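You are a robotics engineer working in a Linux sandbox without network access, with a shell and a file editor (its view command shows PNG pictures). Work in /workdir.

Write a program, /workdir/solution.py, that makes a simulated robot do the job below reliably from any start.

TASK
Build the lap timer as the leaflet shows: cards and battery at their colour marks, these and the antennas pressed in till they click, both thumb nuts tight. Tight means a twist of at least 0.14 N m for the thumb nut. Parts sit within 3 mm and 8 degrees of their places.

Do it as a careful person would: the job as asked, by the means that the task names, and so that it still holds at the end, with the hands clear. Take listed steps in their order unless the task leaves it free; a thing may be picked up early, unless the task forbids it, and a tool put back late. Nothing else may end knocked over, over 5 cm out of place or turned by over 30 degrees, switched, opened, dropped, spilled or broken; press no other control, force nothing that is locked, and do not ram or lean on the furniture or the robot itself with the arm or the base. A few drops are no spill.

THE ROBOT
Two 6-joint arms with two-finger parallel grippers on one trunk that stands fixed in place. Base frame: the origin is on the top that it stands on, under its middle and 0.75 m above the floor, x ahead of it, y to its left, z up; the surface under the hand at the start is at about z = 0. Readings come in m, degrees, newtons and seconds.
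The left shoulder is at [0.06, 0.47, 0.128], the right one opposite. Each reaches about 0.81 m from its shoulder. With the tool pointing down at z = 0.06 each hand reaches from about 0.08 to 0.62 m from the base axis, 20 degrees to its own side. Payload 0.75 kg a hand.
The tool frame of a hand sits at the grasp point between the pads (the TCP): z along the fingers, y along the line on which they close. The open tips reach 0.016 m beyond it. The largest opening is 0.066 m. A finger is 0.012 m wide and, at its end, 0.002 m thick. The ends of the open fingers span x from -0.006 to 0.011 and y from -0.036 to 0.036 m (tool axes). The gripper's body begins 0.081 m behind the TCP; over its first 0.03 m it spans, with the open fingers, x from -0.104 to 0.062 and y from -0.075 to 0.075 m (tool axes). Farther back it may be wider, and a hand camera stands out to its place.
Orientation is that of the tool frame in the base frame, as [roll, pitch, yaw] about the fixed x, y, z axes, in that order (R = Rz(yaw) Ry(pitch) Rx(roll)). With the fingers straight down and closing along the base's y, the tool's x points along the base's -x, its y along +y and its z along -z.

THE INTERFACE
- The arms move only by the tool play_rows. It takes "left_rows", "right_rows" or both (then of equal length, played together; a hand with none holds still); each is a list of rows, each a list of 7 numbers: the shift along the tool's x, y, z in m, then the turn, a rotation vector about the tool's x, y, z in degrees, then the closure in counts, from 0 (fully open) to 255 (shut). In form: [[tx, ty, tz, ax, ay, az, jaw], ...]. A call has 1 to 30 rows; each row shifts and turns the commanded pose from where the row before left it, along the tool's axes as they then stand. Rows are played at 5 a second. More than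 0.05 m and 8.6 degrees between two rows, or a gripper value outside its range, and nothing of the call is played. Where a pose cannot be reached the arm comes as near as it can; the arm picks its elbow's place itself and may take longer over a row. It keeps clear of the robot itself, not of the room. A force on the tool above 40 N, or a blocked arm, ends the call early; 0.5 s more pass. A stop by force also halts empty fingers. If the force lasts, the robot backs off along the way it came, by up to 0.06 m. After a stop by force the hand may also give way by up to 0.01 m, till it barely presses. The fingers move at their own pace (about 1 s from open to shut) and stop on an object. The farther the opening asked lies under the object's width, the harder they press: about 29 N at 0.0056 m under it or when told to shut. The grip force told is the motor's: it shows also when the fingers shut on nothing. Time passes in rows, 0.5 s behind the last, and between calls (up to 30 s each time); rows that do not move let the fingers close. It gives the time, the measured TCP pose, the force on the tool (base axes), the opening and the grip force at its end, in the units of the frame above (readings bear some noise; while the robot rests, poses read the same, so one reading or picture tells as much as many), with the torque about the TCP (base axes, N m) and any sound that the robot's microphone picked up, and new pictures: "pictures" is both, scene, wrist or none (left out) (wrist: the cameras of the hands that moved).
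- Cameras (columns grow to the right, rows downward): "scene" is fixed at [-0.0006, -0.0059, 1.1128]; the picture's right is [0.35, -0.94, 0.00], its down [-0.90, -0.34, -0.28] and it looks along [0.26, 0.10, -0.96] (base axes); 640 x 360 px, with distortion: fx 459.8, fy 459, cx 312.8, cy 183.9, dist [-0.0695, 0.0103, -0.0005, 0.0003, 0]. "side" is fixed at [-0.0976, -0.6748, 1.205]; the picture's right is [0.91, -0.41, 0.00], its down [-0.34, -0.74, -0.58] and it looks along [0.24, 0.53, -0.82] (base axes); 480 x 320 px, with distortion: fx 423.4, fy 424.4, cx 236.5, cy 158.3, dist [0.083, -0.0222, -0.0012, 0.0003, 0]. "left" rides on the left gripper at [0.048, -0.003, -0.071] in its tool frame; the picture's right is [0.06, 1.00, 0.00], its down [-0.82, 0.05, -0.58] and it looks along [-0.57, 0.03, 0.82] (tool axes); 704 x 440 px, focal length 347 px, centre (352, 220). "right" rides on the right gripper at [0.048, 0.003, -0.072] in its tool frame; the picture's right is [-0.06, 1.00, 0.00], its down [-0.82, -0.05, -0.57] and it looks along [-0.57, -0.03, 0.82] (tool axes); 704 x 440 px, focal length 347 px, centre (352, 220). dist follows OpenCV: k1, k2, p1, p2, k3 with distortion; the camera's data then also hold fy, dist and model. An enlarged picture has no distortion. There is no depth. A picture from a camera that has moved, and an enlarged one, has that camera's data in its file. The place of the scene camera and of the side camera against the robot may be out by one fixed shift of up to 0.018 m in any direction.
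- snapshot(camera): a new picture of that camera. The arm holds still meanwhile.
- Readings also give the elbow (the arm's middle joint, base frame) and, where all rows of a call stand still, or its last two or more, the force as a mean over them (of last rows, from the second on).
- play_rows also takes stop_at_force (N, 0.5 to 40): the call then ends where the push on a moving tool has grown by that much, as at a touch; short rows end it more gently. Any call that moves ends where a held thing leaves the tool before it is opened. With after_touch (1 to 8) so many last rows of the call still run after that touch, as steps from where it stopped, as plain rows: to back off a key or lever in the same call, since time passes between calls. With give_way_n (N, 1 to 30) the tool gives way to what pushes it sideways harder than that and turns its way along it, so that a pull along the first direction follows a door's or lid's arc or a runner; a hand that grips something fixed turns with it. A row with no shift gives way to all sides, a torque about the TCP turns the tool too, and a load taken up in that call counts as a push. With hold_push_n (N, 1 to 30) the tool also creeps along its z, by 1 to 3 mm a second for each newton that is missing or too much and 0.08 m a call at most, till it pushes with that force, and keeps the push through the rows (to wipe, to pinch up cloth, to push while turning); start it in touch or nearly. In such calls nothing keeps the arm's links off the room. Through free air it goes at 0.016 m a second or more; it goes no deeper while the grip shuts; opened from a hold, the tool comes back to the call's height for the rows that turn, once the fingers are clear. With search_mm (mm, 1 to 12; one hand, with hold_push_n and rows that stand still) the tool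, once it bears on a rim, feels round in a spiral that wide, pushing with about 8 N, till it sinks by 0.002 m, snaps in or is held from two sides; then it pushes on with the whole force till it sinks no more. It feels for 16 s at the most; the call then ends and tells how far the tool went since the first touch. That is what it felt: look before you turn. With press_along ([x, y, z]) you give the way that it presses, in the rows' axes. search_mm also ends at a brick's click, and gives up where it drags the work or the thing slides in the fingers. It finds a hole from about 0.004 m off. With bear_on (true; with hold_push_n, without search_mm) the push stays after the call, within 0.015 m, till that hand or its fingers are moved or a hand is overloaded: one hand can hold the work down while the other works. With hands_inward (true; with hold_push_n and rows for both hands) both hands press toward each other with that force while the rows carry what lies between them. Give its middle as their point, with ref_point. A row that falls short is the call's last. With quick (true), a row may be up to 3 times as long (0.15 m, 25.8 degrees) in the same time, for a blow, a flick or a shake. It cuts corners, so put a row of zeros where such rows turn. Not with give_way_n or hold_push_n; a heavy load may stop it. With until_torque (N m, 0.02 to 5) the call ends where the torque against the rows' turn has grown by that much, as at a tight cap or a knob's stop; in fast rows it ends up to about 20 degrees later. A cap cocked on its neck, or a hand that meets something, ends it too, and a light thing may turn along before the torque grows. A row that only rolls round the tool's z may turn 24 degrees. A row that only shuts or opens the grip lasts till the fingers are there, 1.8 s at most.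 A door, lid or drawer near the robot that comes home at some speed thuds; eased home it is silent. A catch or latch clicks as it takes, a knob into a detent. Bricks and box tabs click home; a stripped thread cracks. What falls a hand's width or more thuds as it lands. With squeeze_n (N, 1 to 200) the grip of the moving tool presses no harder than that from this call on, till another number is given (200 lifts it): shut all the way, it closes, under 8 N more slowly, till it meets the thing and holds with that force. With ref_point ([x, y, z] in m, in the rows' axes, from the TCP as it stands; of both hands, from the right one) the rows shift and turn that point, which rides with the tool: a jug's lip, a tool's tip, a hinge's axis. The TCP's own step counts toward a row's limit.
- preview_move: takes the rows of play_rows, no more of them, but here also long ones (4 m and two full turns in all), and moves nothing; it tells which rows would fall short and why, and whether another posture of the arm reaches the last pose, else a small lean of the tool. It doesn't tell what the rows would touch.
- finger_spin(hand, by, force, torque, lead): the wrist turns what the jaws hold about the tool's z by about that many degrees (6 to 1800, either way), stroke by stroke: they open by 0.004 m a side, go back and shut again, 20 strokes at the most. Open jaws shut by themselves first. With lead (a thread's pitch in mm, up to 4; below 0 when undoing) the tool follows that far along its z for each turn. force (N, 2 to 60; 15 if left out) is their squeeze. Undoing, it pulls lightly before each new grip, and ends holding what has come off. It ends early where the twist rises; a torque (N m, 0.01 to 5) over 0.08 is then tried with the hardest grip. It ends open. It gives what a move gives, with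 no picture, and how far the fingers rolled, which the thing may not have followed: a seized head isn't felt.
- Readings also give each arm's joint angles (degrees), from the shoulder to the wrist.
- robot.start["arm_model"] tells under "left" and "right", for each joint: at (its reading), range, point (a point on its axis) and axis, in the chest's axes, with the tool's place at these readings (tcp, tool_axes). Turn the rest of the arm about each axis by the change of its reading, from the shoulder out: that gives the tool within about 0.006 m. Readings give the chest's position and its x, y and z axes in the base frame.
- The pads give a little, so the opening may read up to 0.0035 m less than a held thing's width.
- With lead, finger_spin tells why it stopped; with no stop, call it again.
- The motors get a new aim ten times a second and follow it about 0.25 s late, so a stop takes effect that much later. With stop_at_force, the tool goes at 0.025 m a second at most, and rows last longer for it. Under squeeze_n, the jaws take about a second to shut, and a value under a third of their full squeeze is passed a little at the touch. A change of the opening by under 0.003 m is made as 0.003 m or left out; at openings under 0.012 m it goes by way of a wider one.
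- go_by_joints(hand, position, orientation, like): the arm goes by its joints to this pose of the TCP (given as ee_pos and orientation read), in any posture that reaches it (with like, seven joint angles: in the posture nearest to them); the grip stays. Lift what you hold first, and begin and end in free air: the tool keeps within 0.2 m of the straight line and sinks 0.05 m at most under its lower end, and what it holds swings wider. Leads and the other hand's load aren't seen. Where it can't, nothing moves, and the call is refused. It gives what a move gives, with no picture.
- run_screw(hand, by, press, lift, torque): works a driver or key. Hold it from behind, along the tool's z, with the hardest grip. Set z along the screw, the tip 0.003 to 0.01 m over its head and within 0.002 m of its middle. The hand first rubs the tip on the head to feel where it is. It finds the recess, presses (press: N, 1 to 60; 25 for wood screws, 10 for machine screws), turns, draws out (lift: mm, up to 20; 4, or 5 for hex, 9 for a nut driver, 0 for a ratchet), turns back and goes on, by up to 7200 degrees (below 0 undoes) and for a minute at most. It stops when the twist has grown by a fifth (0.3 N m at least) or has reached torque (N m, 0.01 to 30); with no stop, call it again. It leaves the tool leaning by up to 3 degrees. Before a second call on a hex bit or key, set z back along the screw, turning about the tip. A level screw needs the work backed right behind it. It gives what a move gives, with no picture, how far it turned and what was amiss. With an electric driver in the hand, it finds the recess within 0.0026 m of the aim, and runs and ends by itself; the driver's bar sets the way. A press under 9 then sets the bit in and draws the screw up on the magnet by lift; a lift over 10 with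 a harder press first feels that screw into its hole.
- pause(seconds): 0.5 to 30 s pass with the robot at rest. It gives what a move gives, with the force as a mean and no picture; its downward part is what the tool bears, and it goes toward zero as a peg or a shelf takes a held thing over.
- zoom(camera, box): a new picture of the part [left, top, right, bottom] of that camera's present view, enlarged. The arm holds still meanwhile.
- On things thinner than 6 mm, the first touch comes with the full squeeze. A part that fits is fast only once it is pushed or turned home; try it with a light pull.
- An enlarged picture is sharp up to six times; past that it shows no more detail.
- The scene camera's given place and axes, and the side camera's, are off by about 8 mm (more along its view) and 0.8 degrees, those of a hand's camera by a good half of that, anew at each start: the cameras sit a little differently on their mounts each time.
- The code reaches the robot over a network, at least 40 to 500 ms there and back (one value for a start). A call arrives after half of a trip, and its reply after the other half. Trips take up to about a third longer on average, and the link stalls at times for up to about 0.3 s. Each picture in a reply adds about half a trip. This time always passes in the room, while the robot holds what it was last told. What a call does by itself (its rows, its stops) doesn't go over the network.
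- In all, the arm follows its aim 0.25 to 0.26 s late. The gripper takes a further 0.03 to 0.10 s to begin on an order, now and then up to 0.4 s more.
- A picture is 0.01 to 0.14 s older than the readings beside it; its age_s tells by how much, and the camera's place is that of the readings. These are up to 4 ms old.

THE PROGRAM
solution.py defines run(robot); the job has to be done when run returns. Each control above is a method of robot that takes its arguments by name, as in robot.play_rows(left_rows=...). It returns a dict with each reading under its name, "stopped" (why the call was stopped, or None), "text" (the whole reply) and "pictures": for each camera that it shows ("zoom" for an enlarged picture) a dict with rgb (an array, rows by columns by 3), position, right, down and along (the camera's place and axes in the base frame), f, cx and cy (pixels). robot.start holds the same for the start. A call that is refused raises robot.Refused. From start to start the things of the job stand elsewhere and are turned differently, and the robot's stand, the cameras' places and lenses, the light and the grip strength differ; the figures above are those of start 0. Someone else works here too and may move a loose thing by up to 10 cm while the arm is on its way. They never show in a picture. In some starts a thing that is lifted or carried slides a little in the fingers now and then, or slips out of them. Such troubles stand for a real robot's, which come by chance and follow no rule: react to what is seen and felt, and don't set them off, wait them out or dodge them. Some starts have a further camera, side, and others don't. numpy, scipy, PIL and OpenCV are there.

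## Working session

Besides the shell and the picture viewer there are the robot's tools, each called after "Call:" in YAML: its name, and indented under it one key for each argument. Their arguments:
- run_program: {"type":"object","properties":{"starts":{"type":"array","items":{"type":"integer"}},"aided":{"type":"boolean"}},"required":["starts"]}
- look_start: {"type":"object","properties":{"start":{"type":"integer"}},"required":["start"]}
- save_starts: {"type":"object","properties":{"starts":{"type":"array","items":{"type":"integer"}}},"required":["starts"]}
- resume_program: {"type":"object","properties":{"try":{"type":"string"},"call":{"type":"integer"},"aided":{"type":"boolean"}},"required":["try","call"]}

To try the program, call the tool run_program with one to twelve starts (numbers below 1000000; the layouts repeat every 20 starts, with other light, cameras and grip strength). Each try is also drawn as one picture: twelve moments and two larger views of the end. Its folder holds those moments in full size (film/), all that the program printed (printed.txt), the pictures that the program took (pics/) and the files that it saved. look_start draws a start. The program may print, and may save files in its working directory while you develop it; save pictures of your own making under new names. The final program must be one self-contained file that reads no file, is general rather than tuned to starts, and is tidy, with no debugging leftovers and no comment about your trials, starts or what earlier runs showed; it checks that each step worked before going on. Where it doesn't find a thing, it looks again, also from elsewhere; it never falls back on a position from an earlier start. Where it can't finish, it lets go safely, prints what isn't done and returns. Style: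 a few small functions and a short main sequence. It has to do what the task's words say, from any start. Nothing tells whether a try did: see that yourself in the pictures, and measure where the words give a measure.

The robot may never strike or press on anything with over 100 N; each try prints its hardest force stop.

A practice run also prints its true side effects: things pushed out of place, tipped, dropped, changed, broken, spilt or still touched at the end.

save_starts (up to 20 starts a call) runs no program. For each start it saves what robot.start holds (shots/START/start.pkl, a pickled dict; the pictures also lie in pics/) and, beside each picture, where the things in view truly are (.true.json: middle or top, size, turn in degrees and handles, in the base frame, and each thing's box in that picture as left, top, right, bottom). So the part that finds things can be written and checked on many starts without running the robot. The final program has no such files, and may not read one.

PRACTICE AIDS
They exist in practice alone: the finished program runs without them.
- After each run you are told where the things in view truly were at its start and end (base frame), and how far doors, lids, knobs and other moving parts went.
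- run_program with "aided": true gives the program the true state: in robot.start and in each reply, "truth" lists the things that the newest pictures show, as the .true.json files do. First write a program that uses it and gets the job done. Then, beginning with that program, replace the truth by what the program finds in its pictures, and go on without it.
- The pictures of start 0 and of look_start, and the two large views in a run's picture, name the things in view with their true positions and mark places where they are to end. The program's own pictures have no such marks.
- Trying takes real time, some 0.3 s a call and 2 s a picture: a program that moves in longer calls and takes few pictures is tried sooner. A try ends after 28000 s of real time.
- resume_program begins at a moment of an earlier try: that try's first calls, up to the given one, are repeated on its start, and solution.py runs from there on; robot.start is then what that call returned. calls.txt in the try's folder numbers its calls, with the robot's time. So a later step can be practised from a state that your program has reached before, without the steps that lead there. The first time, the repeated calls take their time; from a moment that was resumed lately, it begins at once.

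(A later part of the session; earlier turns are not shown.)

```bash
cd /workdir && cat src/1_geometry.py src/2_shapes.py src/3_vision.py src/4_parts.py
```

```text
"""Builds the lap timer: cards, battery, cover, thumb nuts and antennas, in the leaflet's order."""
import functools
import itertools

import cv2
import numpy as np
from numpy.linalg import inv, norm
from scipy.ndimage import gaussian_filter1d
from scipy.spatial import ConvexHull
from scipy.spatial.transform import Rotation

MM, DEG = 1e-3, np.pi / 180
UP = np.array([0, 0, 1.0])


class Failed(Exception):
    """A step did not work; the text says what was seen or felt."""


# ---------------------------------------------------------------- geometry

def frame(axes=np.eye(3), origin=(0, 0, 0)):
    T = np.eye(4)
    T[:3, :3], T[:3, 3] = axes, origin
    return T


def shift(x=0, y=0, z=0):
    return frame(origin=(x, y, z))


def turn(axis, angle):
    """Rotation about "x", "y" or "z"; an array of angles gives an array of frames."""
    i, j = {"x": (1, 2), "y": (2, 0), "z": (0, 1)}[axis]
    T = np.tile(np.eye(4), np.shape(angle) + (1, 1))
    T[..., i, i] = T[..., j, j] = np.cos(angle)
    T[..., j, i], T[..., i, j] = np.sin(angle), -np.sin(angle)
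    return T


def apply(T, points):
    return np.asarray(points, float) @ T[:3, :3].T + T[:3, 3]


def to_vec(T):
    return np.r_[T[:3, 3], Rotation.from_matrix(T[:3, :3]).as_rotvec()]


def from_vec(v):
    return frame(Rotation.from_rotvec(v[3:]).as_matrix(), v[:3])


def heading_of(T):
    return np.arctan2(T[1, 0], T[0, 0])


def unit(v):
    return v / (norm(v, axis=-1, keepdims=True) + 1e-12)


def ramp(x, low, high):
    return np.clip((x - low) / (high - low), 0, 1)


def spread(mm, degrees):
    """Covariance of a pose from its standard deviations along and about its own axes."""
    return np.diag(np.r_[np.full(3, MM) * mm, np.full(3, DEG) * degrees] ** 2)


def jacobian(function, x, step=1e-6):
    """How the frame function(x) moves, in its own axes, with each entry of x."""
    back = inv(function(x))
    moves = np.array([back @ function(x + d) for d in step * np.eye(len(x))])
    return np.c_[moves[:, :3, 3], moves[:, 2, 1], moves[:, 0, 2], moves[:, 1, 0]].T / step


# ---------------------------------------------------------------- kinematics

UPPER_ARM, FOREARM, HAND = np.array([0.06, 0, 0.3]), 0.3, 0.1997
TOOL_AXES, DOWN = frame([[0, 0, 1], [0, 1, 0], [-1, 0, 0]]), turn("y", np.pi)
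JOINT_LOW = np.array([-150, -90, 24, -165, 15, -168]) * DEG
JOINT_HIGH = np.array([150, 65, 165, 165, 120, 168]) * DEG


def links(mirror, q):
    """Frames of elbow, wrist and tool, from the shoulder; mirror is -1 for the left arm and 1 for the right."""
    q = np.moveaxis(q, -1, 0)
    elbow = turn("z", mirror * q[0]) @ turn("y", q[1]) @ shift(*UPPER_ARM)
    wrist = elbow @ turn("y", q[2] - np.pi / 2) @ turn("x", mirror * q[3]) @ shift(FOREARM)
    return elbow, wrist, wrist @ turn("y", q[4]) @ turn("x", mirror * q[5]) @ shift(HAND) @ TOOL_AXES


def joints_for(mirror, T):
    """Joint angles with the elbow up and the wrist bent down; NaN where T is out of reach."""
    wrist = T[..., :3, 3] - HAND * T[..., :3, 2]
    span, upper, crank = norm(wrist, axis=-1), norm(UPPER_ARM), np.arctan2(UPPER_ARM[0], UPPER_ARM[2])
    with np.errstate(invalid="ignore"):
        lean = np.arccos(wrist[..., 2] / span) - np.arccos((upper**2 + span**2 - FOREARM**2) / (2 * upper * span))
        bend = np.arccos((span**2 - upper**2 - FOREARM**2) / (2 * upper * FOREARM))
    heading = np.arctan2(wrist[..., 1], wrist[..., 0])
    R = turn("y", np.pi / 2 - lean - bend) @ turn("z", -heading) @ T @ TOOL_AXES.T
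    return np.stack([mirror * heading, lean - crank, bend + crank,
                     mirror * np.arctan2(R[..., 1, 0], -R[..., 2, 0]), np.arccos(R[..., 0, 0].clip(-1, 1)),
                     mirror * np.arctan2(R[..., 0, 1], R[..., 0, 2])], -1)


def in_range(q):
    return ((q >= JOINT_LOW) & (q <= JOINT_HIGH)).all(-1)
# ---------------------------------------------------------------- shapes (given in mm)

class Solid:
    """A convex body. With a colour, its outline is looked for in pictures."""

    def __init__(self, corners, colour=None):
        hull = ConvexHull(np.asarray(corners, float) * MM)
        self.corners, self.colour = hull.points[hull.vertices], colour
        self.planes = np.unique(hull.equations.round(6), axis=0)

    def placed(self, T):
        return Solid(apply(T, self.corners) / MM, self.colour)

    def hides(self, eye, points, margin):
        """Whether the way from the eye to each point leads through this body."""
        rate = (points - eye) @ self.planes[:, :3].T
        crossing = (margin - self.planes[:, :3] @ eye - self.planes[:, 3]) / np.where(rate == 0, 1e-12, rate)
        return np.where(rate < 0, crossing, 0).max(1) < np.where(rate >= 0, crossing, 1).min(1)


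class Outline:
    """Points on a flat border, the way out of the colour at each, and the way the face looks."""

    def __init__(self, points, outward, colour, facing=UP):
        self.points, self.outward = np.array(points, float) * MM, np.array(outward, float)
        self.colour, self.facing = colour, facing

    def placed(self, T):
        R = T[:3, :3]
        return Outline(apply(T, self.points) / MM, self.outward @ R.T, self.colour, R @ self.facing)

    def inverted(self):
        return Outline(self.points / MM, -self.outward, self.colour, self.facing)


def patch(x, y, z, length, width, colour, step=2.0):
    sides = [(1, 0, length, width), (-1, 0, length, width), (0, 1, width, length), (0, -1, width, length)]
    marks = [([x + i * a / 2 - j * t, y + j * a / 2 + i * t, z], [i, j, 0]) for i, j, a, b in sides
             for t in np.linspace(step / 2 - b / 2, b / 2 - step / 2, max(2, int(b / step)))]
    return Outline(*zip(*marks), colour)


def disc(x, y, z, diameter, colour):
    outward = turn("z", np.arange(24) * np.pi / 12)[:, :3, 0]
    return Outline(outward * diameter / 2 + [x, y, z], outward, colour)


def block(xs, ys, zs, colour=None, rounding=0.0):
    low, high = np.array([xs, ys, zs], float).T
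    signs = np.array(list(itertools.product((-1, 1), repeat=3)))[:, None]
    bulges = unit(np.array(list(itertools.product((0, 1), repeat=3)))[1:])
    return Solid(((low + high) / 2 + signs * ((high - low) / 2 + rounding * (bulges - 1))).reshape(-1, 3), colour)


def lathe(x, y, profile, colour=None):
    """A round body from (diameter, height) pairs."""
    ring = turn("z", np.arange(24) * np.pi / 12)[:, :3, 0]
    return Solid(np.vstack([ring * d / 2 + [x, y, z] for d, z in profile]), colour)


def extent(shape):
    corners = np.vstack([piece.corners if isinstance(piece, Solid) else piece.points for piece in shape])
    return corners.min(0), corners.max(0)


def finger_edges(opening):
    """The straight borders of both fingers as the hand's camera sees them, in tool axes."""
    edges = []
    for side in (1, -1):
        for a, b, outward, count in (((8.3, 0, 16), (-1.6, -0.1, 16), (0, -side, 0), 6),
                                     ((-1.6, -0.1, 16), (-18.4, 4.6, -30), (0, -side, 0), 30),
                                     ((8.5, 2.2, 15), (13.9, 14.2, -12), (1, 0, 0), 20)):
            a, b = (np.array([x, side * (y + opening / 2 / MM), z]) for x, y, z in (a, b))
            across = unit(np.cross(b - a, [48, 0, -71] - a))
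            across *= np.sign(across @ outward)
            facing = unit(np.cross(b - a, across))
            facing *= np.sign(facing @ ([48, 0, -71] - a))
            edges.append(Outline(np.linspace(a, b, count + 2)[1:-1], [across] * count, "dark", facing))
    return edges


def finger_bodies(side):
    wedge = [(8.4, 0, 16), (-1.6, 0, 16), (8.4, 2, 16), (-1.6, 2, 16), (-31, 8, -64), (24, 8, -64), (-31, 37, -64),
             (24, 37, -64)]
    return [Solid(np.multiply(wedge, [1, side, 1])), block((-31, 27.5), sorted((11 * side, 50 * side)), (-64, -46))]


def hand_balls(opening):
    """Balls (x, y, z, radius) that fill the hand, in tool axes."""
    balls = [(52, 0, -80, 27), (0, 0, -145, 48), (0, 0, -200, 48),
             *((x, y, -101, 25) for x in (-15, 15) for y in (-55, -18, 18, 55)),
             *((x, y, -104, 29) for x in (-50, -82) for y in (-10, 10))]
    for back, side in itertools.product((0.015, 0.07, 0.15, 0.25, 0.38, 0.54, 0.74, 1), (1, -1)):
        radius = 1 + 13.5 * back
        balls += [(x, side * (opening / 2 / MM + 8 * back + radius), 16 - 80 * back, radius)
                  for x in np.linspace(radius - 1.6 - 29.4 * back, 8.4 + 15.6 * back - radius, 3)]
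    return np.array(balls) * MM


def box_balls(low, high):
    """Points spread through a box, as balls of no size."""
    steps = [np.linspace(a, b, 2 + int((b - a) / (25 * MM))) for a, b in zip(low, high)]
    return np.array(list(itertools.product(*steps, [0])))


def carry(T, balls):
    """Balls at one pose or at each of an array of poses."""
    centres = balls[:, :3] @ np.swapaxes(T[..., :3, :3], -1, -2) + T[..., None, :3, 3]
    return np.concatenate([centres, np.broadcast_to(balls[:, 3:], centres.shape[:-1] + (1,))], -1)


def gap_between(balls, others):
    distance = norm(balls[..., None, :3] - others[..., None, :, :3], axis=-1)
    return (distance - balls[..., None, 3] - others[..., None, :, 3]).min((-1, -2))


FINGERS = {side: finger_bodies(side) for side in (1, -1)}
PAD, OPEN = np.array([3.4, 0, 9]) * MM, 66 * MM
# ---------------------------------------------------------------- vision

HUES = {"red": (3, 12), "orange": (24, 11), "yellow": (52, 12), "blue": (220, 22), "purple": (278, 25),
        "brass": (39, 14), "tan": (37, 12), "green": (125, 40)}


def likeness(rgb, colour, lenient=True):
    """How well each pixel fits a named colour, from 0 to 1. Leniently, brass may glare and black have a cast."""
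    hsv = cv2.cvtColor(np.ascontiguousarray(rgb, np.float32), cv2.COLOR_RGB2HSV)
    hue, saturation, value = np.moveaxis(hsv, -1, 0)
    if colour == "dark":
        return ramp(value, 0.55, 0.4) * ramp(saturation * value - 0.05 * lenient, 0.11, 0.05)
    if colour == "table":
        return ramp(abs(hue - 118), 60, 48) * ramp(saturation, 0.04, 0.1)
    middle, width = HUES[colour]
    off = abs((hue - middle + 180) % 360 - 180)
    like = ramp(off, width + 6, width - 2) * ramp(saturation, 0.22, 0.38) * ramp(value, 0.15, 0.3)
    if lenient and colour == "brass":
        return np.maximum(like, ramp(value, 0.78, 0.86) * np.maximum(ramp(hue, 84, 74), ramp(saturation, 0.14, 0.09)))
    return like


class View:
    """One picture. Poses of things are given in the camera's axes."""

    def __init__(self, picture):
        self.image = picture["rgb"].astype(np.float32) / 255
        self.focal, self.centre = picture["f"], np.array([picture["cx"], picture["cy"]]) - 0.5
        axes = np.array([picture["right"], picture["down"], picture["along"]]).T
        self.told_pose = frame(Rotation.from_matrix(axes).as_matrix(), picture["position"])
        self.blockers, self.maps = [], {}

    def pixels(self, T, points):
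        seen = apply(T, points)
        return seen[..., :2] / np.maximum(seen[..., 2:], 1e-3) * self.focal + self.centre

    def screen(self, things):
        """Takes note of the poses and shapes of what may hide things."""
        self.blockers = [(inv(T), body, self.pixels(T, body.corners)) for T, shape in things for body in shape
                         if isinstance(body, Solid)]

    def hidden(self, points):
        uv, hidden = self.pixels(np.eye(4), points), np.zeros(len(points), bool)
        for back, body, corners in self.blockers:
            near = ((uv > corners.min(0) - 4) & (uv < corners.max(0) + 4)).all(1)
            if near.any():
                hidden[near] |= body.hides(back[:3, 3], apply(back, points[near]), 0.7 * MM)
        return hidden

    def colour_maps(self, colour):
        """The likeness to a colour across the picture; for brass both with and without its glare."""
        if colour not in self.maps:
            soft = cv2.GaussianBlur(self.image, (0, 0), 0.8)
            self.maps[colour] = [cv2.GaussianBlur(likeness(soft, colour, lenient), (0, 0), 2)
                                 for lenient in {True, colour != "brass"}]
        return self.maps[colour]

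    def spots(self, colour, angle):
        """Rays to the middles of the spots of a colour, and their sizes as angles; angle is the size looked for."""
        found = {}
        for like, level in itertools.product(self.colour_maps(colour), (0.15, 0.32, 0.6)):
            blurred = cv2.GaussianBlur(like, (0, 0), angle * self.focal / 11)
            _, _, stats, middles = cv2.connectedComponentsWithStats(np.uint8(blurred > level))
            for middle, size in zip(middles[1:], np.sqrt(stats[1:, cv2.CC_STAT_AREA]) / self.focal):
                found.setdefault(tuple(middle // 4), []).append((np.r_[(middle - self.centre) / self.focal, 1], size))
        return [min(alike, key=lambda spot: abs(spot[1] - angle)) for alike in found.values()]

    def border(self, part, T):
        """Points on a part's border as seen from here, and the outward way at each in the picture."""
        if isinstance(part, Solid):
            uv = self.pixels(T, part.corners)
            ring = cv2.convexHull(uv.astype(np.float32), returnPoints=False)[:, 0]
            ring = np.r_[ring, ring[0]]
            steps = np.diff(uv[ring], axis=0)
            way = np.r_[0, np.cumsum(norm(steps, axis=1))]
            at = np.linspace(1e-6, way[-1], int(np.clip(way[-1] / 3, 12, 120)), endpoint=False)
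            points = np.stack([np.interp(at, way, c) for c in part.corners[ring].T], 1)
            along, outward = steps[np.searchsorted(way, at) - 1], self.pixels(T, points) - uv.mean(0)
        else:
            visible = unit(inv(T)[:3, 3] - part.points) @ part.facing > 0.3
            points, way_out = part.points[visible], part.outward[visible] * 1e-4
            uv = self.pixels(T, points)
            along = self.pixels(T, points + np.cross(part.facing, way_out)) - uv
            outward = self.pixels(T, points + way_out) - uv
        across = unit(along[:, ::-1] * [1, -1])
        return points, across * np.sign((across * outward).sum(1))[:, None]

    def samples(self, shape, T):
        """The border points of a shape that are in plain view, their outward ways and their colours."""
        parts = [k for k, part in enumerate(shape) if part.colour]
        borders = [self.border(shape[k], T) for k in parts]
        points, across = (np.vstack(a) for a in zip(*borders))
        owner = np.repeat(parts, [len(b[0]) for b in borders])
        uv, eye = self.pixels(T, points), inv(T)[:3, 3]
        free = (uv > 3).all(1) & (uv < np.array(self.image.shape[1::-1]) - 4).all(1) & (apply(T, points)[:, 2] > 0.02)
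        for k, part in enumerate(shape):
            if isinstance(part, Solid):
                free &= (owner == k) | ~part.hides(eye, points, -0.2 * MM)
        free &= ~self.hidden(apply(T, points))
        return points[free], across[free], np.array([part.colour or "" for part in shape])[owner[free]]

    def edges(self, uv, across, colours, reach):
        """For each point, how far out the picture's edge of that colour lies, and how sure that is."""
        t = np.arange(-reach - 4, reach + 4.01, 0.5)
        line, sideways = uv[:, None] + t[:, None] * across[:, None], (across[:, ::-1] * [1, -1])[:, None]
        profile = sum(cv2.remap(self.image, (line + s * sideways).astype(np.float32), None, cv2.INTER_LINEAR,
                                borderMode=cv2.BORDER_REPLICATE) for s in (-1, 0, 1)) / 3
        slope, light_slope = (norm(gaussian_filter1d(p, 1.4, axis=1, order=1), axis=2) for p in (profile, profile**2.6))
        score = (slope >= np.roll(slope, 1, 1)) & (slope > np.roll(slope, -1, 1)) & (abs(t) <= reach)
        score = score * slope / (slope + 0.03) * np.exp(-0.5 * (t / reach) ** 2)
        for colour in set(colours) - {"any"}:
            inside, outside = (likeness(profile[colours == colour], colour, lenient) for lenient in (True, False))
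            outside = np.minimum(np.roll(outside, -4, 1), np.roll(outside, -7, 1))
            score[colours == colour] *= np.roll(inside, 4, 1) * (1 - 0.85 * outside)
        rows, best = np.arange(len(uv)), score.argmax(1)
        near = (best[:, None] + np.arange(-2, 3)).clip(1, len(t) - 2)
        peak = near[rows, light_slope[rows[:, None], near].argmax(1)]
        a, b, c = (light_slope[rows, peak + k] for k in (-1, 0, 1))
        fine = (0.25 * (a - c) / np.minimum(a - 2 * b + c, -1e-9)).clip(-0.4, 0.4)
        return t[peak] + fine, ramp(score[rows, best], 0.1, 0.4)

    def match(self, shape, T, span, step):
        """How well the colours fit a pose at each of some moves across the picture, the most they could, the moves."""
        moves = np.array(list(itertools.product(np.arange(-span, span + 1.0, step), repeat=2)))
        points, across, colours = self.samples(shape, T)
        uv, score = self.pixels(T, points), np.zeros(len(moves))
        for colour in set(colours) - {"any"}:
            sides = [np.float32(moves[:, None] + (uv + side * across)[colours == colour]) for side in (-3, 3)]
            steps = [np.subtract(*(cv2.remap(like, side, None, cv2.INTER_LINEAR) for side in sides)).sum(1)
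                     for like in self.colour_maps(colour)]
            score += np.max(steps, 0)
        return score, (colours != "any").sum(), moves

    def merit(self, shape, T, span=4):
        """About the share of a shape's borders that the colours bear out, within span pixels of a pose."""
        score, most, _ = self.match(shape, T, span, 4)
        return score.max() / (most + 30)

    def mottle(self, T, points):
        """How much the picture's brightness varies among some points."""
        return cv2.remap(self.image, np.float32(self.pixels(T, points))[None], None, cv2.INTER_LINEAR).mean(2).std()

    def slide(self, shape, T, span):
        """Moves a pose across the picture, by up to span pixels, to where the colours fit best."""
        score, _, moves = self.match(shape, T, span, 3)
        move = moves[((1 + score) * (1 - 0.2 * (moves**2).sum(1) / span**2)).argmax()]
        return shift(*move * T[2, 3] / self.focal) @ T

    def fit(self, shape, guess, doubt, start=None, reaches=(12, 8, 5, 3, 2, 2)):
        """Lays a shape's borders on the picture's edges; doubt is the covariance of the guess."""
        T, prior = guess if start is None else start, inv(doubt)
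        for reach in reaches:
            points, across, colours = self.samples(shape, T)
            if len(points) < 8:
                return Fit(T, doubt, 0, 8)
            uv = self.pixels(T, points)
            offset, sure = self.edges(uv, across, colours, reach)
            goal = uv + offset[:, None] * across
            for scale in np.array([1, 0.5, 0.25, 0.25]) * reach:
                miss, seen = ((goal - self.pixels(T, points)) * across).sum(1), apply(T, points)
                pull = self.focal / seen[:, 2:] * np.c_[across, -(across * seen[:, :2]).sum(1) / seen[:, 2]] @ T[:3, :3]
                J = np.c_[pull, np.cross(points, pull)]
                weight = sure / (1 + (miss / max(scale, 0.7)) ** 2) ** 2 / max(1.5, scale) ** 2
                H = J.T @ (weight[:, None] * J) + prior
                T = T @ from_vec(np.linalg.solve(H, J.T @ (weight * miss) - prior @ to_vec(inv(guess) @ T)))
        hits = int(((sure > 0.3) & (abs(miss) < 1.3)).sum())
        return Fit(T, inv(H), hits, len(points))

    def noise(self, shape, T):
        """Covariance of a fit's steady errors: blurred edges make a small thing's distance and turn unsure."""
        low, high = extent(shape)
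        sizes, distance = np.sort(high - low), norm(T[:3, 3])
        blur = 1.5 * distance / self.focal
        ray = np.r_[T[:3, 3] @ T[:3, :3], 0, 0, 0] * blur / sizes[1]
        return spread(0.3 * blur / MM, blur / sizes[2] / DEG) + np.outer(ray, ray)

    def best_fit(self, shape, guess, doubt):
        """A fit that searches as widely as the guess is doubtful."""
        span = 3 * np.sqrt(np.trace(doubt[:3, :3])) * self.focal / norm(guess[:3, 3])
        fits = [self.fit(shape, guess, doubt, reaches=(8, 5, 3, 2, 2))]
        if span > 12:
            fits += [self.fit(shape, guess, doubt, self.slide(shape, shift(z=depth * MM) @ guess, min(span, 90)),
                              (20, 12, 8, 5, 3, 2, 2)) for depth in (-12, 0, 12)]
        return max(fits, key=lambda fit: fit.hits)


class Fit:
    """A fitted pose, its covariance, and how many of how many border points met an edge."""

    def __init__(self, pose, doubt, hits, count):
        self.pose, self.doubt, self.hits, self.count, self.share = pose, doubt, hits, count, hits / count

    def good(self, least):
        return self.hits > 6 + least * self.count
# ---------------------------------------------------------------- the parts (origin: middle of the face they sit on)

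CARD_SLOTS = {"red": -80, "yellow": -44, "blue": -8, "orange": 28}
SOCKETS, STUDS = (-81, -27, 27, 81), (-112, 112)
PLATE_TOP, BOARD_TOP, HOLDER_TOP, COVER_HEIGHT, STUD_TOP = 16.0, 17.7, 14.0, 39.0, 62.5

MARKS = [patch(72, -38, 17.5, 26, 7.6, "red"),
         *(patch(x, y, 17.5, 20, 8.4, colour) for colour, x in CARD_SLOTS.items() for y in (-36.8, 0.8))]

BASE = [block((-128, 128), (-56, 56), (0, PLATE_TOP - 0.5)), patch(0, -18, 17.1, 208, 48, "green", 4), *MARKS,
        *(disc(x, 38, 16.3, size, colour) for x in SOCKETS for size, colour in ((14.4, "brass"), (5.8, "any"))),
        *(lathe(x, -18, [(4.3, PLATE_TOP), (4.3, STUD_TOP)]) for x in STUDS)]

BATTERY = [block((-11, 11), (-12.4, 22), (0.1, 29.9), "dark", 1.7), block((-11, 11), (-22, -12.4), (0, 30), "red", 1.7),
           *(lathe(0, y, [(size, 0), (size, -6), (size - 1.5, -7)], "brass") for y, size in ((-9.5, 4.1), (9.5, 2.6)))]

COVER = [block((-122, 122), (-29, 29), (0, COVER_HEIGHT), "any", 0.5),
         *(patch(11 * i, 11 * j, 39.1, 11, 11, "dark", 3.5) for i in range(-7, 8) for j in (-1, 0, 1) if (i + j) % 2),
         *(disc(x, 0, 39.1, 6.1, "any") for x in STUDS)]

NUT = [lathe(0, 0, [(17.8, 0), (18.8, 0.6), (18.8, 11), (18.5, 12.8)], "brass"), disc(0, 0, 12.9, 6.3, "any")]

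ANTENNA = [lathe(0, 0, [(16, 49.3), (18, 50.3), (18, 63.3), (13, 66)], "purple"),
           lathe(0, 0, [(5.8, 10.7), (5.8, 49.3)], "dark"), lathe(0, 0, [(11.5, 0), (11.5, 10.7)], "brass"),
           lathe(0, 0, [(4, -8), (4, 0)])]


LEAFLET = [block((-210, 210), (0, 305), (-40, -1)), patch(0, 154, 0, 420, 302, "table", 8).inverted(),
           disc(-114, 129, 0, 24, "tan"), *(disc(x, 80, 0, 7, "purple") for x in (124, 143, 162, 181))]


def card_shape(colour):
    shields = [patch(-side * 11, 0, 4.55, 14, 22, colour).inverted().placed(turn("y", side * np.pi / 2))
               for side in (1, -1)]
    return [block((-4.05, 4.05), (-16.9, 16.9), (0, 30), colour, 0.9), block((-4.5, 4.5), (-11, 11), (-0.5, 18)),
            block((-1.5, 1.5), (-11, 11), (-7, 0)), *shields]


class Grip:
    """A way to hold a part: the tool's pose in the part's axes, the width between the pads and how poor it is."""

    def __init__(self, tool, width, cost=0.0):
        self.tool, self.width, self.cost = tool, width, cost
        self.opening = min(width + 16 * MM, OPEN)


def grips(point, headings, angles, width, cost=0.0, shallow=0):
    """Grips with the pads at a point; at heading 0 they close along y, and the angle turns the hand about that line."""
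    return [Grip(shift(*np.multiply(point, MM)) @ turn("z", heading * DEG) @ turn("y", (180 + angle) * DEG)
                 @ shift(*-PAD) @ shift(z=-shallow * MM), width * MM, cost) for heading in headings for angle in angles]


class Thing:
    """A shape, the poses in which it can rest, its symmetric turns, and its spot: colour, size, x, y, z."""

    def __init__(self, name, shape, rests, spins, spot):
        self.name, self.shape, self.rests = name, shape, rests
        self.colour, self.spot_size, self.spot = spot[0], spot[1] * MM, np.multiply(spot[2:], MM)
        self.spins = turn("z", np.arange(spins) * 2 * np.pi / spins)
        self.low, self.high = extent(shape)
        self.plain = disc(0, 0, 12, 13, None).points if shape is NUT else self.spot[None]
        self.pose, self.placed = None, False


class Part(Thing):
    """A thing with a seat on the base, which it meets at the height rim, lowered from hover above that."""

    def __init__(self, looks, seat, grips, rim, hover=12, clicks=True, holder=None):
        super().__init__(*looks)
        self.seat, self.rim, self.hover = shift(*np.multiply(seat, MM)), rim * MM, hover * MM
        self.grips, self.clicks, self.holder, self.balls = grips, clicks, holder, box_balls(self.low, self.high)
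        self.slack = self.shape is NUT

    def done(self):
        return self.placed and not self.slack


def resting(height, axis="y", angle=0):
    return shift(z=height * MM) @ turn(axis, angle * DEG)


ENDS, FACES = (0, 180), (90, -90)
NEAR_UPRIGHT, ASLANT = (0, 15, -15, 30, -30, 45, -45), (60, -60, 90, -90)


def card(colour):
    by_view_of_face = ((0, -15, -30, -45), 0), ((30,), 0.3), ((15,), 0.8), ((45,), 2)
    ways = [grip for angles, cost in by_view_of_face for grip in grips((0, 0, 20), ENDS, angles, 33.8, cost)]
    ways += grips((0, 0, 20), FACES, (0, 15, 30, 45, 60, 90), 9, 0.7)
    ways += grips((0, 0, 20), FACES, (-15, -30, -45, -60, -90), 9, 1.8)
    ways += grips((0, 0, 15), ENDS, (-45, *ASLANT), 33.8, 1, 4) + grips((0, 0, 15), ENDS, (45,), 33.8, 2, 4)
    rests = [resting(HOLDER_TOP), resting(4.5, "y", 90)]
    looks = colour + " card", card_shape(colour), rests, 2, (colour, 22, 0, 0, 17)
    return Part(looks, (CARD_SLOTS[colour], -18, BOARD_TOP), ways, 7, holder=(62, 25))


def battery():
    ways = grips((0, 0, 21), ENDS, NEAR_UPRIGHT, 44, 0.2) + grips((0, 0, 21), FACES, NEAR_UPRIGHT, 22)
    ways += grips((0, 0, 13), ENDS, (*ASLANT, 75, -75, 105, -105, 120, -120, 180), 44, 0.5)
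    ways += grips((0, 0, 13), FACES, ASLANT, 22, 0.5)
    rests = [resting(HOLDER_TOP), resting(30, "y", 180),
             *(resting(height, axis, angle) for height, axis in ((11, "y"), (22, "x")) for angle in (90, -90))]
    return Part(("battery", BATTERY, rests, 1, ("red", 21, 0, -17, 15)), (72, -18, BOARD_TOP), ways, 7)


def cover():
    ways = [grip for x in (0, 10, -10) for grip in grips((x, 0, 28), ENDS, (0, 15, -15, -30, -45), 58, abs(x) / 20)]
    return Part(("cover", COVER, [resting(0)], 2, ("dark", 58, 0, 0, 39)), (0, -18, PLATE_TOP), ways, 10.5, 38, False)


def nut(number):
    looks = f"thumb nut {number + 1}", NUT, [resting(0), resting(10, "y", 90)], 12, ("brass", 19, 0, 0, 6.5)
    return Part(looks, (STUDS[number], -18, PLATE_TOP + COVER_HEIGHT), grips((0, 0, 10), [0], NEAR_UPRIGHT, 20), 7.5,
                clicks=False)


def antenna(number):
    by_view_of_foot = ((0, -15), 0), ((15, -30), 0.5), ((30, 45, -45, *ASLANT), 2)
    ways = [grip for angles, cost in by_view_of_foot for grip in grips((0, 0, 56.5), [0], angles, 18, cost)]
    ways += grips((0, 0, 5.3), [0], (90, -90), 11.5, 1, 2)
    rests = [resting(HOLDER_TOP), resting(5.75, "y", 86.3)]
    looks = f"antenna {number + 1}", ANTENNA, rests, 12, ("purple", 19, 0, 0, 57)
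    return Part(looks, (SOCKETS[number], 38, PLATE_TOP), ways, 8, holder=(25, 25))
```

```bash
cd /workdir && cat src/5_robot.py src/6_planning.py
```

```text
# ---------------------------------------------------------------- what is known of the robot and the work

class Belief:
    """Kalman filter for the errors of arms and cameras, the base's place and the place of the part in work."""

    ARM = np.r_[[2 * DEG] * 6, [2 * MM] * 3, [0.25 * DEG] * 3, [0.5 * MM] * 3, [8 * MM] * 3, [DEG] * 3]
    SLICES = {"left": slice(0, 21), "right": slice(21, 42), "scene": slice(42, 48), "base": slice(48, 51),
              "part": slice(51, 57)}
    PAD_PLAY = np.array([1, 0, 1, 0, 1, 0])

    def __init__(self):
        self.state = np.zeros(57)
        self.doubt = np.diag(np.r_[self.ARM, self.ARM, [12 * MM] * 3, [0.7 * DEG] * 3, np.zeros(9)] ** 2)
        self.follow(np.eye(4), spread(1, 1))

    def of(self, name):
        return self.state[self.SLICES[name]]

    def base(self):
        return shift(*self.of("base")[:2]) @ turn("z", self.of("base")[2])

    def held(self):
        """The part's pose in the axes of the hand that carries it, or else in the room."""
        return self.before @ from_vec(self.of("part")) @ self.after

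    def part(self):
        return self.carrier.pose() @ self.held() if self.carrier else self.held()

    def loosen(self, name, doubt):
        self.doubt[self.SLICES[name], self.SLICES[name]] += doubt

    def restart(self, name, state, doubt):
        where = self.SLICES[name]
        self.state[where], self.doubt[where], self.doubt[:, where] = state, 0, 0
        self.loosen(name, doubt)

    def follow(self, T, doubt):
        """Takes up a loose part; its errors are reckoned along the room's axes."""
        self.carrier, self.before, self.after = None, shift(*T[:3, 3]), frame(T[:3, :3])
        self.restart("part", 0, doubt)

    def drop(self):
        """The part is no longer carried."""
        self.follow(self.part(), spread([1.5, 1.5, 3], 2))

    def hand_to(self, arm, grip):
        """The pads have shut on the part: they centre it and leave it free only in their own plane."""
        before, after = shift(*PAD), inv(grip.tool @ shift(*PAD))
        pose, J, _ = self.predict(lambda: inv(arm.pose() @ before) @ self.part() @ inv(after))
        change = np.eye(len(self.state))
        change[self.SLICES["part"]] = J * self.PAD_PLAY[:, None]
        self.state[self.SLICES["part"]], self.doubt = to_vec(pose) * self.PAD_PLAY, change @ self.doubt @ change.T
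        self.carrier, self.before, self.after = arm, before, after
        self.loosen("part", spread([0.4, 0.15, 0.4], [0.3, 0.6, 0.3]))

    def sliding(self):
        """Covariance of a held part's slide between the pads, which is mostly downward."""
        down = np.r_[self.carrier.pose()[2, :3], 0, 0, 0] * self.PAD_PLAY * MM
        return spread([0.35, 0.05, 0.35], [0.1, 1, 0.1]) + np.outer(down, down)

    def predict(self, function):
        """A pose that depends on the state, its Jacobian and its covariance."""
        kept = self.state

        def at(state):
            self.state = state
            return function()

        J = jacobian(at, kept)
        return at(kept), J, J @ self.doubt @ J.T

    def learn(self, view, shape, function, name=None, jump=None, play=0, least=0.35):
        """Fits a shape whose pose before the camera the function predicts, and tells whether it was seen.

        Where the picture speaks for it, the named part of the state may have jumped, with that covariance."""
        guess, J, doubt = self.predict(function)
        doubt = 1.001 * doubt + view.noise(shape, guess) + play
        fit = view.best_fit(shape, guess, doubt)
        step = to_vec(inv(guess) @ fit.pose)
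        surprised = step @ np.linalg.solve(doubt, step) > 20
        if name and (surprised or fit.share < 0.75):
            wider = doubt + J[:, self.SLICES[name]] @ jump @ J[:, self.SLICES[name]].T
            other = view.best_fit(shape, guess, wider)
            if other.good(least) and other.hits > (0.95 if surprised else 1.25) * fit.hits:
                self.loosen(name, jump)
                fit, doubt = other, wider
        if fit.good(least):
            gain = self.doubt @ J.T @ inv(doubt)
            self.state = self.state + gain @ to_vec(inv(guess) @ fit.pose)
            self.doubt = self.doubt - gain @ (doubt - fit.doubt) @ gain.T
        return fit.good(least)

    def touch(self, height):
        """The part has been felt to bear at this height; what the cameras got wrong in depth is put right."""
        pose, J, _ = self.predict(self.part)
        row = pose[2, :3] @ J[:3]
        self.state = self.state + self.doubt @ row / (row @ self.doubt @ row + (0.5 * MM) ** 2) * (height - pose[2, 3])


# ---------------------------------------------------------------- arms

FRICTION = np.array([0.3, 0.57, 0.53, 0.17, 0.2, 0.35]) * DEG
SAG = np.array([0, 2.1, 2.0, 3.0, 2.4, 0]) * DEG
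STIFFNESS = np.array([80, 250, 235, 43, 68, 10.0])
PARKED = np.array([0, -42, 113, 0, 109, 0]) * DEG


class Arm:
    """One arm. Poses are true ones; q holds the joints as read, aim the joints as commanded."""

    def __init__(self, cell, name):
        self.cell, self.name, self.mirror = cell, name, -1 if name == "left" else 1
        self.shoulder = shift(0.06, -self.mirror * 0.47, 0.128)
        self.read(cell.robot.start)
        self.lens = View(cell.robot.start["pictures"][name])
        self.mount = inv(self.told_pose(self.q)) @ self.lens.told_pose
        self.aim, self.jaw = self.q, 0

    def read(self, reply):
        axes = Rotation.from_euler("xyz", reply[self.name + "_orientation"], degrees=True).as_matrix()
        q = joints_for(self.mirror, inv(self.shoulder) @ frame(axes, reply[self.name + "_ee_pos"]))
        rounded = np.delete(reply[self.name + "_joint angles"], 2) * DEG
        self.q = q if abs(q - rounded).max() < DEG else rounded
        self.opening = reply[self.name + "_gripper_width"]

    def told_pose(self, q):
        return self.shoulder @ links(self.mirror, q)[2]

    def pose(self, q=None):
        error = self.cell.belief.of(self.name)
        tool = links(self.mirror, (self.q if q is None else q) + error[:6])[2]
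        return self.shoulder @ from_vec(error[6:12]) @ tool @ shift(*error[12:15])

    def solve(self, T):
        error = self.cell.belief.of(self.name)
        from_shoulder = inv(self.shoulder @ from_vec(error[6:12])) @ T @ shift(*-error[12:15])
        return joints_for(self.mirror, from_shoulder) - error[:6]

    def eye(self):
        """The camera's pose in the tool's axes."""
        return self.mount @ from_vec(self.cell.belief.of(self.name)[15:])

    def camera(self):
        return self.pose() @ self.eye()

    def balls(self, q, opening):
        wrist = links(self.mirror, q)[1]
        forearm = np.array([(-x, 0, 0, 40 * MM) for x in np.linspace(0.06, FOREARM, 5)])
        forearm = carry(self.shoulder @ wrist, forearm)
        return np.concatenate([carry(self.pose(q), hand_balls(opening)), forearm], -2)

    def backed(self, q, distance, way=UP):
        """The joints with the tool moved that way, or else with the arm leant back."""
        T = self.pose(q)
        straight = self.solve(shift(*way * distance) @ T)
        if in_range(straight) and abs(straight - q).max() < 1:
            return straight
        return q - np.eye(6)[1] * distance / max(norm((T - self.shoulder)[:2, 3]), 0.3)

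    def levers(self, q, point=(0, 0, 0)):
        """How fast a point of the tool rises with each joint."""
        heights = (self.pose(q + 1e-5 * np.eye(7, 6)) @ np.r_[point, 1])[:, 2]
        return (heights[:6] - heights[6]) / 1e-5

    def aim_for(self, goal, way):
        """The aim at which joints that come this way, dragged by friction and weight, rest at the goal."""
        return goal + FRICTION * np.clip(way / (0.3 * DEG), -1, 1) + SAG * self.levers(goal)

    def check(self, reply):
        if reply["stopped"]:
            self.aim = self.q
            raise Failed(reply["stopped"])

    def go(self, aim):
        """Goes by the joints, or in rows where that is refused, as close to the other hand."""
        if not np.isfinite(aim).all():
            raise Failed("a pose is out of reach")
        T = self.told_pose(aim)
        try:
            reply = self.cell.call("go_by_joints", hand=self.name, position=T[:3, 3].tolist(),
                                   orientation=Rotation.from_matrix(T[:3, :3]).as_euler("xyz", degrees=True).tolist(),
                                   like=np.insert(aim / DEG, 2, 0).tolist())
        except Failed:
            return self.ease_to(aim)
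        self.aim = aim
        self.check(reply)

    def move(self, goal):
        self.go(self.aim_for(goal, goal - self.q))

    def relax(self):
        self.move(self.q)

    def play(self, rows, **options):
        return self.cell.call("play_rows", **{self.name + "_rows": [[*row, self.jaw] for row in rows]}, **options)

    def ease_to(self, aim):
        """Shifts the aim evenly and waits a moment."""
        if not np.isfinite(aim).all():
            raise Failed("a pose is out of reach")
        poses = self.told_pose(np.linspace(self.aim, aim, int(np.clip(abs(aim - self.aim).max() / DEG, 6, 29))))
        rows = [(to_vec(inv(a) @ b) / [1, 1, 1, DEG, DEG, DEG]).tolist() for a, b in zip(poses, poses[1:])]
        reply = self.play(rows + [[0] * 6] * 2)
        self.aim = aim
        self.check(reply)

    def drag(self, T):
        """Pulls harder and harder till a load that holds back has followed to a pose."""
        self.relax()
        for _ in range(7):
            self.ease_to(self.aim + 0.6 * (self.solve(T) - self.q))
            if norm((self.pose() - T)[:3, 3]) < 3 * MM:
                break

    def grip(self, opening, squeeze=200):
        self.jaw = int(np.clip(255 * (1 - opening / OPEN), 0, 255))
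        self.play([[0] * 6], squeeze_n=squeeze)


class Approach:
    """Brings the tool to one spot time after time with each joint from the same side, and learns what is amiss."""

    def __init__(self, arm, away):
        self.arm, self.trim, self.landings = arm, np.zeros(6), 0
        self.idle = abs(away) < 0.35 * DEG
        self.side = np.where(self.idle | (away < 0), -1, 1)
        self.away = np.where(self.idle, 0, self.side * np.maximum(abs(away), 0.8 * DEG))

    def aim(self, T):
        return self.arm.aim_for(self.arm.solve(T), -self.side) + self.trim

    def land(self, T):
        arm, start = self.arm, self.arm.solve(T) + self.away
        if norm((arm.pose() - arm.pose(start))[:3, 3]) > 6 * MM:
            arm.move(start)
        arm.move(start + self.idle * self.side * 0.7 * DEG)
        arm.go(self.aim(T) + self.away)
        arm.go(self.aim(T))

    def settle(self, T, tolerance, tries=4):
        """Lands till the tool is blocked or within the tolerance, which is looser in height; returns the miss."""
        for _ in range(tries):
            self.land(T)
            self.landings += 1
            self.trim += (self.arm.solve(T) - self.arm.q).clip(-DEG / 2, DEG / 2) / min(self.landings + 0.2, 2)
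            miss = norm((self.arm.pose() - T)[:3, 3] * [1, 1, 0.6])
            if miss < tolerance or miss > 10 * MM:
                break
        return miss

    def press(self, T, point, force):
        """Loads the soft joints so that a point of the tool pushes straight down and nothing pushes sideways."""
        self.arm.ease_to(self.aim(T) - force * self.arm.levers(self.arm.q, point) / STIFFNESS)
# ---------------------------------------------------------------- planning

ROBOT_FEET = np.array([(0, 0, 46, 72),
                       *((60, y, radius, top) for y in (470, -470) for radius, top in ((108, 85), (70, 160)))]) * MM
FIXTURES = [(np.eye(4), (-300, -27, 0), (27, 27, 1000)),
            *((shift(y=y), (-900, -200, 0), (900, 200, 150)) for y in (0.82, -0.82))]


class Room:
    """Bodies that the arms and their loads keep clear of."""

    def __init__(self, cell, without, with_base=True):
        base = cell.belief.base()
        boxes = [*FIXTURES, *cell.holders.values()]
        boxes += [(pose, part.low / MM, part.high / MM) for part, pose in cell.known(without)
                  if with_base or not part.placed]
        if with_base:
            boxes += [(base, (-128, -56, 0), (128, 56, BOARD_TOP))]
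        if not cell.cover.placed:
            boxes += [(base @ shift(x * MM, -18 * MM), (-3, -3, 0), (3, 3, STUD_TOP)) for x in STUDS]
        self.boxes = [(inv(T @ shift(*np.add(low, high) * MM / 2)), np.subtract(high, low) * MM / 2)
                      for T, low, high in boxes]

    def gaps(self, balls):
        """The least gap from each set of balls to the table and to each body, body by body."""
        centres, radii = balls[..., :3], balls[..., 3]
        beyond = itertools.chain((abs(apply(back, centres)) - half for back, half in self.boxes),
                                 (np.stack([norm(centres[..., :2] - foot[:2], axis=-1), centres[..., 2]], -1) - foot[2:]
                                  for foot in ROBOT_FEET))
        return np.array([(centres[..., 2] - radii).min(-1),
                         *((norm(b.clip(0), axis=-1) + b.max(-1).clip(max=0) - radii).min(-1) for b in beyond)])


def strain(q):
    """The cost of postures: it rises at full stretch and near the joints' limits, and is infinite beyond them."""
    margin, stretch = np.minimum(q - JOINT_LOW, JOINT_HIGH - q), ramp(q[..., 2], 62 * DEG, JOINT_LOW[2])
    return np.where(in_range(q), (ramp(margin, 12 * DEG, 0) ** 2).sum(-1) + 10 * stretch**2, np.inf)


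def tucked(q):
    return np.r_[q[0], PARKED[1:5], q[5]]


def load_balls(cell, arm, q):
    """Balls for an arm and for what it carries."""
    balls = arm.balls(q, arm.opening)
    if cell.belief.carrier is not arm:
        return balls
    return np.concatenate([balls, carry(arm.pose(q) @ cell.belief.held(), cell.work.balls)], -2)


def route(cell, arm, goal):
    """The way to the goal, as postures, that is short and keeps well clear."""
    room, start, other = Room(cell, cell.work if cell.belief.carrier else None), arm.q, cell.other(arm)

    def cost(stops):
        legs = zip([start] + stops, stops)
        q = np.vstack([np.linspace(a, b, 2 + int(abs(b - a).max() / (3 * DEG))) for a, b in legs])
        balls = load_balls(cell, arm, q)
        gap = np.minimum(room.gaps(balls).min(0), gap_between(balls, other.balls(other.q, other.opening)))
        if gap.min() < min(gap[0], gap[-1], 5 * MM) - 3 * MM:
            return np.inf
        steps = norm(np.diff(balls[..., :3], axis=0), axis=-1).max(1)
        return 0.03 * len(stops) + steps @ (1 + 30 * ramp(gap[1:], 30 * MM, 0) ** 2)

    def at_level(q, level):
        return [arm.backed(q, level - arm.pose(q)[2, 3])] if level > arm.pose(q)[2, 3] + 10 * MM else []

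    in_the_open = [arm.solve(shift(0.25, -arm.mirror * y, 0.19) @ DOWN)[:5] for y in (0.05, 0.25)]
    middles = [[], [tucked(start)], [tucked(goal)], [tucked(start), tucked(goal)],
               *([np.r_[q, start[5]], np.r_[q, goal[5]]] for q in in_the_open)]
    ways = [at_level(start, level) + middle + at_level(goal, level) + [goal] for level in (0, 0.09, 0.13, 0.18)
            for middle in middles]
    costs = [cost(stops) for stops in ways]
    if np.isinf(min(costs)):
        raise Failed("there is no clear way for the arm")
    return ways[np.argmin(costs)]


def viewpoints(cell, arm, point, distance, count):
    """Postures, as unlike each other as may be, in which the hand's camera looks down at a point."""
    round_ = turn("z", np.arange(12) * np.pi / 6)
    slants = (round_[:, None] @ turn("y", np.array([0, 15, 30, 45]) * DEG)).reshape(-1, 1, 4, 4)
    cameras = shift(*point) @ slants @ round_ @ DOWN @ shift(z=-distance)
    q = arm.solve(cameras.reshape(-1, 4, 4) @ inv(arm.eye()))
    q = q[(strain(q) < 0.5) & (abs(q[:, 3]) < 60 * DEG)]
    q = q[Room(cell, None).gaps(arm.balls(q, OPEN)).min(0) > 45 * MM]
    chosen = list(q[np.argsort(arm.pose(q)[:, 2, 2] + (arm.pose(q) @ arm.eye())[:, 2, 2])[:1]])
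    while 0 < len(chosen) < count:
        chosen.append(q[norm((q[:, None] - chosen) * [1, 1, 1, 1, 1, 0.4], axis=2).min(1).argmax()])
    return chosen


def base_views(cell, arm, count):
    return viewpoints(cell, arm, apply(cell.belief.base(), [0, 0, BOARD_TOP * MM]), 0.21, count)


class Planner:
    """Chooses hand and grip for a part, and what to do with it once it is held."""

    DETOUR = 3
    MEETINGS = np.array([frame(axes, (x, 0, 0.2)) for x in (0.22, 0.3)
                         for axes in Rotation.random(1500, random_state=0).as_matrix()])

    def __init__(self, cell, part):
        self.cell, self.part, self.room = cell, part, Room(cell, part)
        self.stopover_cost = self.DETOUR * (3 if part.clicks else 1)
        self.seating = {(arm, grip): self.seating_effort(arm, grip) for arm in cell.arms for grip in part.grips}

    def seating_effort(self, arm, grip):
        seats = self.cell.belief.base() @ self.part.seat @ shift(z=3 * MM) @ self.part.spins
        return self.effort(arm, grip, seats, self.part.rim + self.part.hover + 2 * MM)

    def effort(self, arm, grip, poses, lift=25 * MM):
        """How awkward it is to hold the part at each pose and to lift it straight up from there."""
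        T = poses @ grip.tool
        q = arm.solve(np.array([T, shift(z=lift) @ T]))
        cost = (strain(q).mean(0) + (np.arccos(-T[:, 2, 2].clip(-1, 1)) / (45 * DEG)) ** 2 + ramp(T[:, 2, 0], 0, -1)
                + (norm((T - arm.shoulder)[:, :2, 3], axis=1) / 0.7) ** 2 + grip.cost)
        cost[abs(T[:, 2, 1]) > 0.4] = np.inf
        able = np.isfinite(cost)
        if able.any():
            gaps = self.room.gaps(arm.balls(q[:, able], grip.opening)).min(1)
            cost[able] += np.where(gaps.min(0) > 0, 2 * (ramp(gaps, 10 * MM, 0) ** 2).sum(0), np.inf)
        return cost

    def first_hold(self):
        """The arm, the grip and the part's pose, turned to suit that grip."""
        poses = self.part.pose @ self.part.spins
        efforts = {hold: self.effort(*hold, poses) for hold in self.seating}
        costs = {hold: effort.min() + self.seating[hold].min() for hold, effort in efforts.items()}
        for hold in sorted(efforts, key=lambda hold: efforts[hold].min()):
            if efforts[hold].min() + self.DETOUR < min(costs.values()):
                costs[hold] = efforts[hold].min() + self.onward(*hold)[0]
        best = min(costs, key=costs.get)
        if np.isinf(costs[best]):
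            for grip in self.part.grips:
                grip.opening = max(grip.opening - 3 * MM, grip.width + 7 * MM)
            raise Failed(f"no hand can take the {self.part.name} to its place")
        return *best, poses[efforts[best].argmin()]

    def onward(self, arm, grip):
        """The cheapest next step with the part held so: its cost, its action and that action's arguments."""
        seating = self.seating_effort(arm, grip)
        options = [(seating.min(), insert, (arm, self.part.spins[seating.argmin()]))]
        if seating.min() > self.DETOUR and self.part.clicks:
            options += self.handovers(arm, grip)
        if min(option[0] for option in options) > self.stopover_cost:
            options += self.stopovers(arm, grip)
        return min(options, key=lambda option: option[0])

    def handovers(self, giver, grip):
        taker, options = self.cell.other(giver), []
        for new in sorted(self.part.grips, key=lambda new: self.seating[taker, new].min())[:16]:
            T = inv(grip.tool) @ self.part.spins @ new.tool
            gaps = np.min([gap_between(carry(T @ shift(z=-back), hand_balls(width)), hand_balls(grip.opening))
                           for width, back in ((new.width, 0), (new.opening, 0), (new.opening, 15 * MM))], 0)
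            cost = self.DETOUR + self.seating[taker, new].min() + 3 * ramp(gaps.max(), 10 * MM, 0) ** 2
            if gaps.max() > 2 * MM:
                options.append((cost, hand_over, (giver, new, self.part.spins[gaps.argmax()])))
        return options

    def meeting(self, giver, held, tool):
        """The giver's posture for a handover; held is the part in its hand, tool the taker's in the part's axes."""
        taker = self.cell.other(giver)
        a, b = giver.solve(self.MEETINGS @ inv(held)), taker.solve(self.MEETINGS @ tool)
        cost = strain(a) + strain(b) + strain(taker.solve(self.MEETINGS @ tool @ shift(z=-60 * MM)))
        cost += np.nan_to_num(a[:, 3] ** 2 + b[:, 3] ** 2 + 0.1 * (a[:, 5] ** 2 + b[:, 5] ** 2))
        for k in np.argsort(cost)[:40]:
            if np.isfinite(cost[k]) and self.room.gaps(np.vstack([giver.balls(a[k], OPEN),
                                                                  taker.balls(b[k], OPEN)])).min() > 30 * MM:
                return a[k]
        raise Failed("the hands have no place to meet")

    def free_spots(self, axes):
        """Free places on the table for the part, tilted like these axes and turned any way."""
        balls = carry(frame(axes), self.part.balls)
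        grid = np.array([shift(x, y, -balls[:, 2].min()) for x in np.arange(0.14, 0.5, 0.02)
                         for y in np.arange(-0.3, 0.31, 0.02)])
        poses = (grid[:, None] @ turn("z", np.arange(24) * np.pi / 12)).reshape(-1, 4, 4)
        lower = balls[balls[:, 2] < balls[:, 2].min() + 15 * MM]
        return poses[self.room.gaps(carry(poses, lower))[1:].min(0) > 15 * MM] @ frame(axes)

    def spots(self):
        return self.free_spots(np.eye(3))

    def from_spots(self):
        holds = sorted(self.seating, key=lambda hold: self.seating[hold].min())[:4]
        return np.min([self.effort(*hold, self.spots) + self.seating[hold].min() for hold in holds], 0)

    def stopovers(self, arm, grip):
        best = np.argsort(self.from_spots + strain(arm.solve(self.spots @ grip.tool)))[:400]
        costs = self.stopover_cost + self.effort(arm, grip, self.spots[best]) - grip.cost + self.from_spots[best]
        return [(costs.min(), set_down, (arm, self.spots[best[costs.argmin()]]))] if len(best) else []
```

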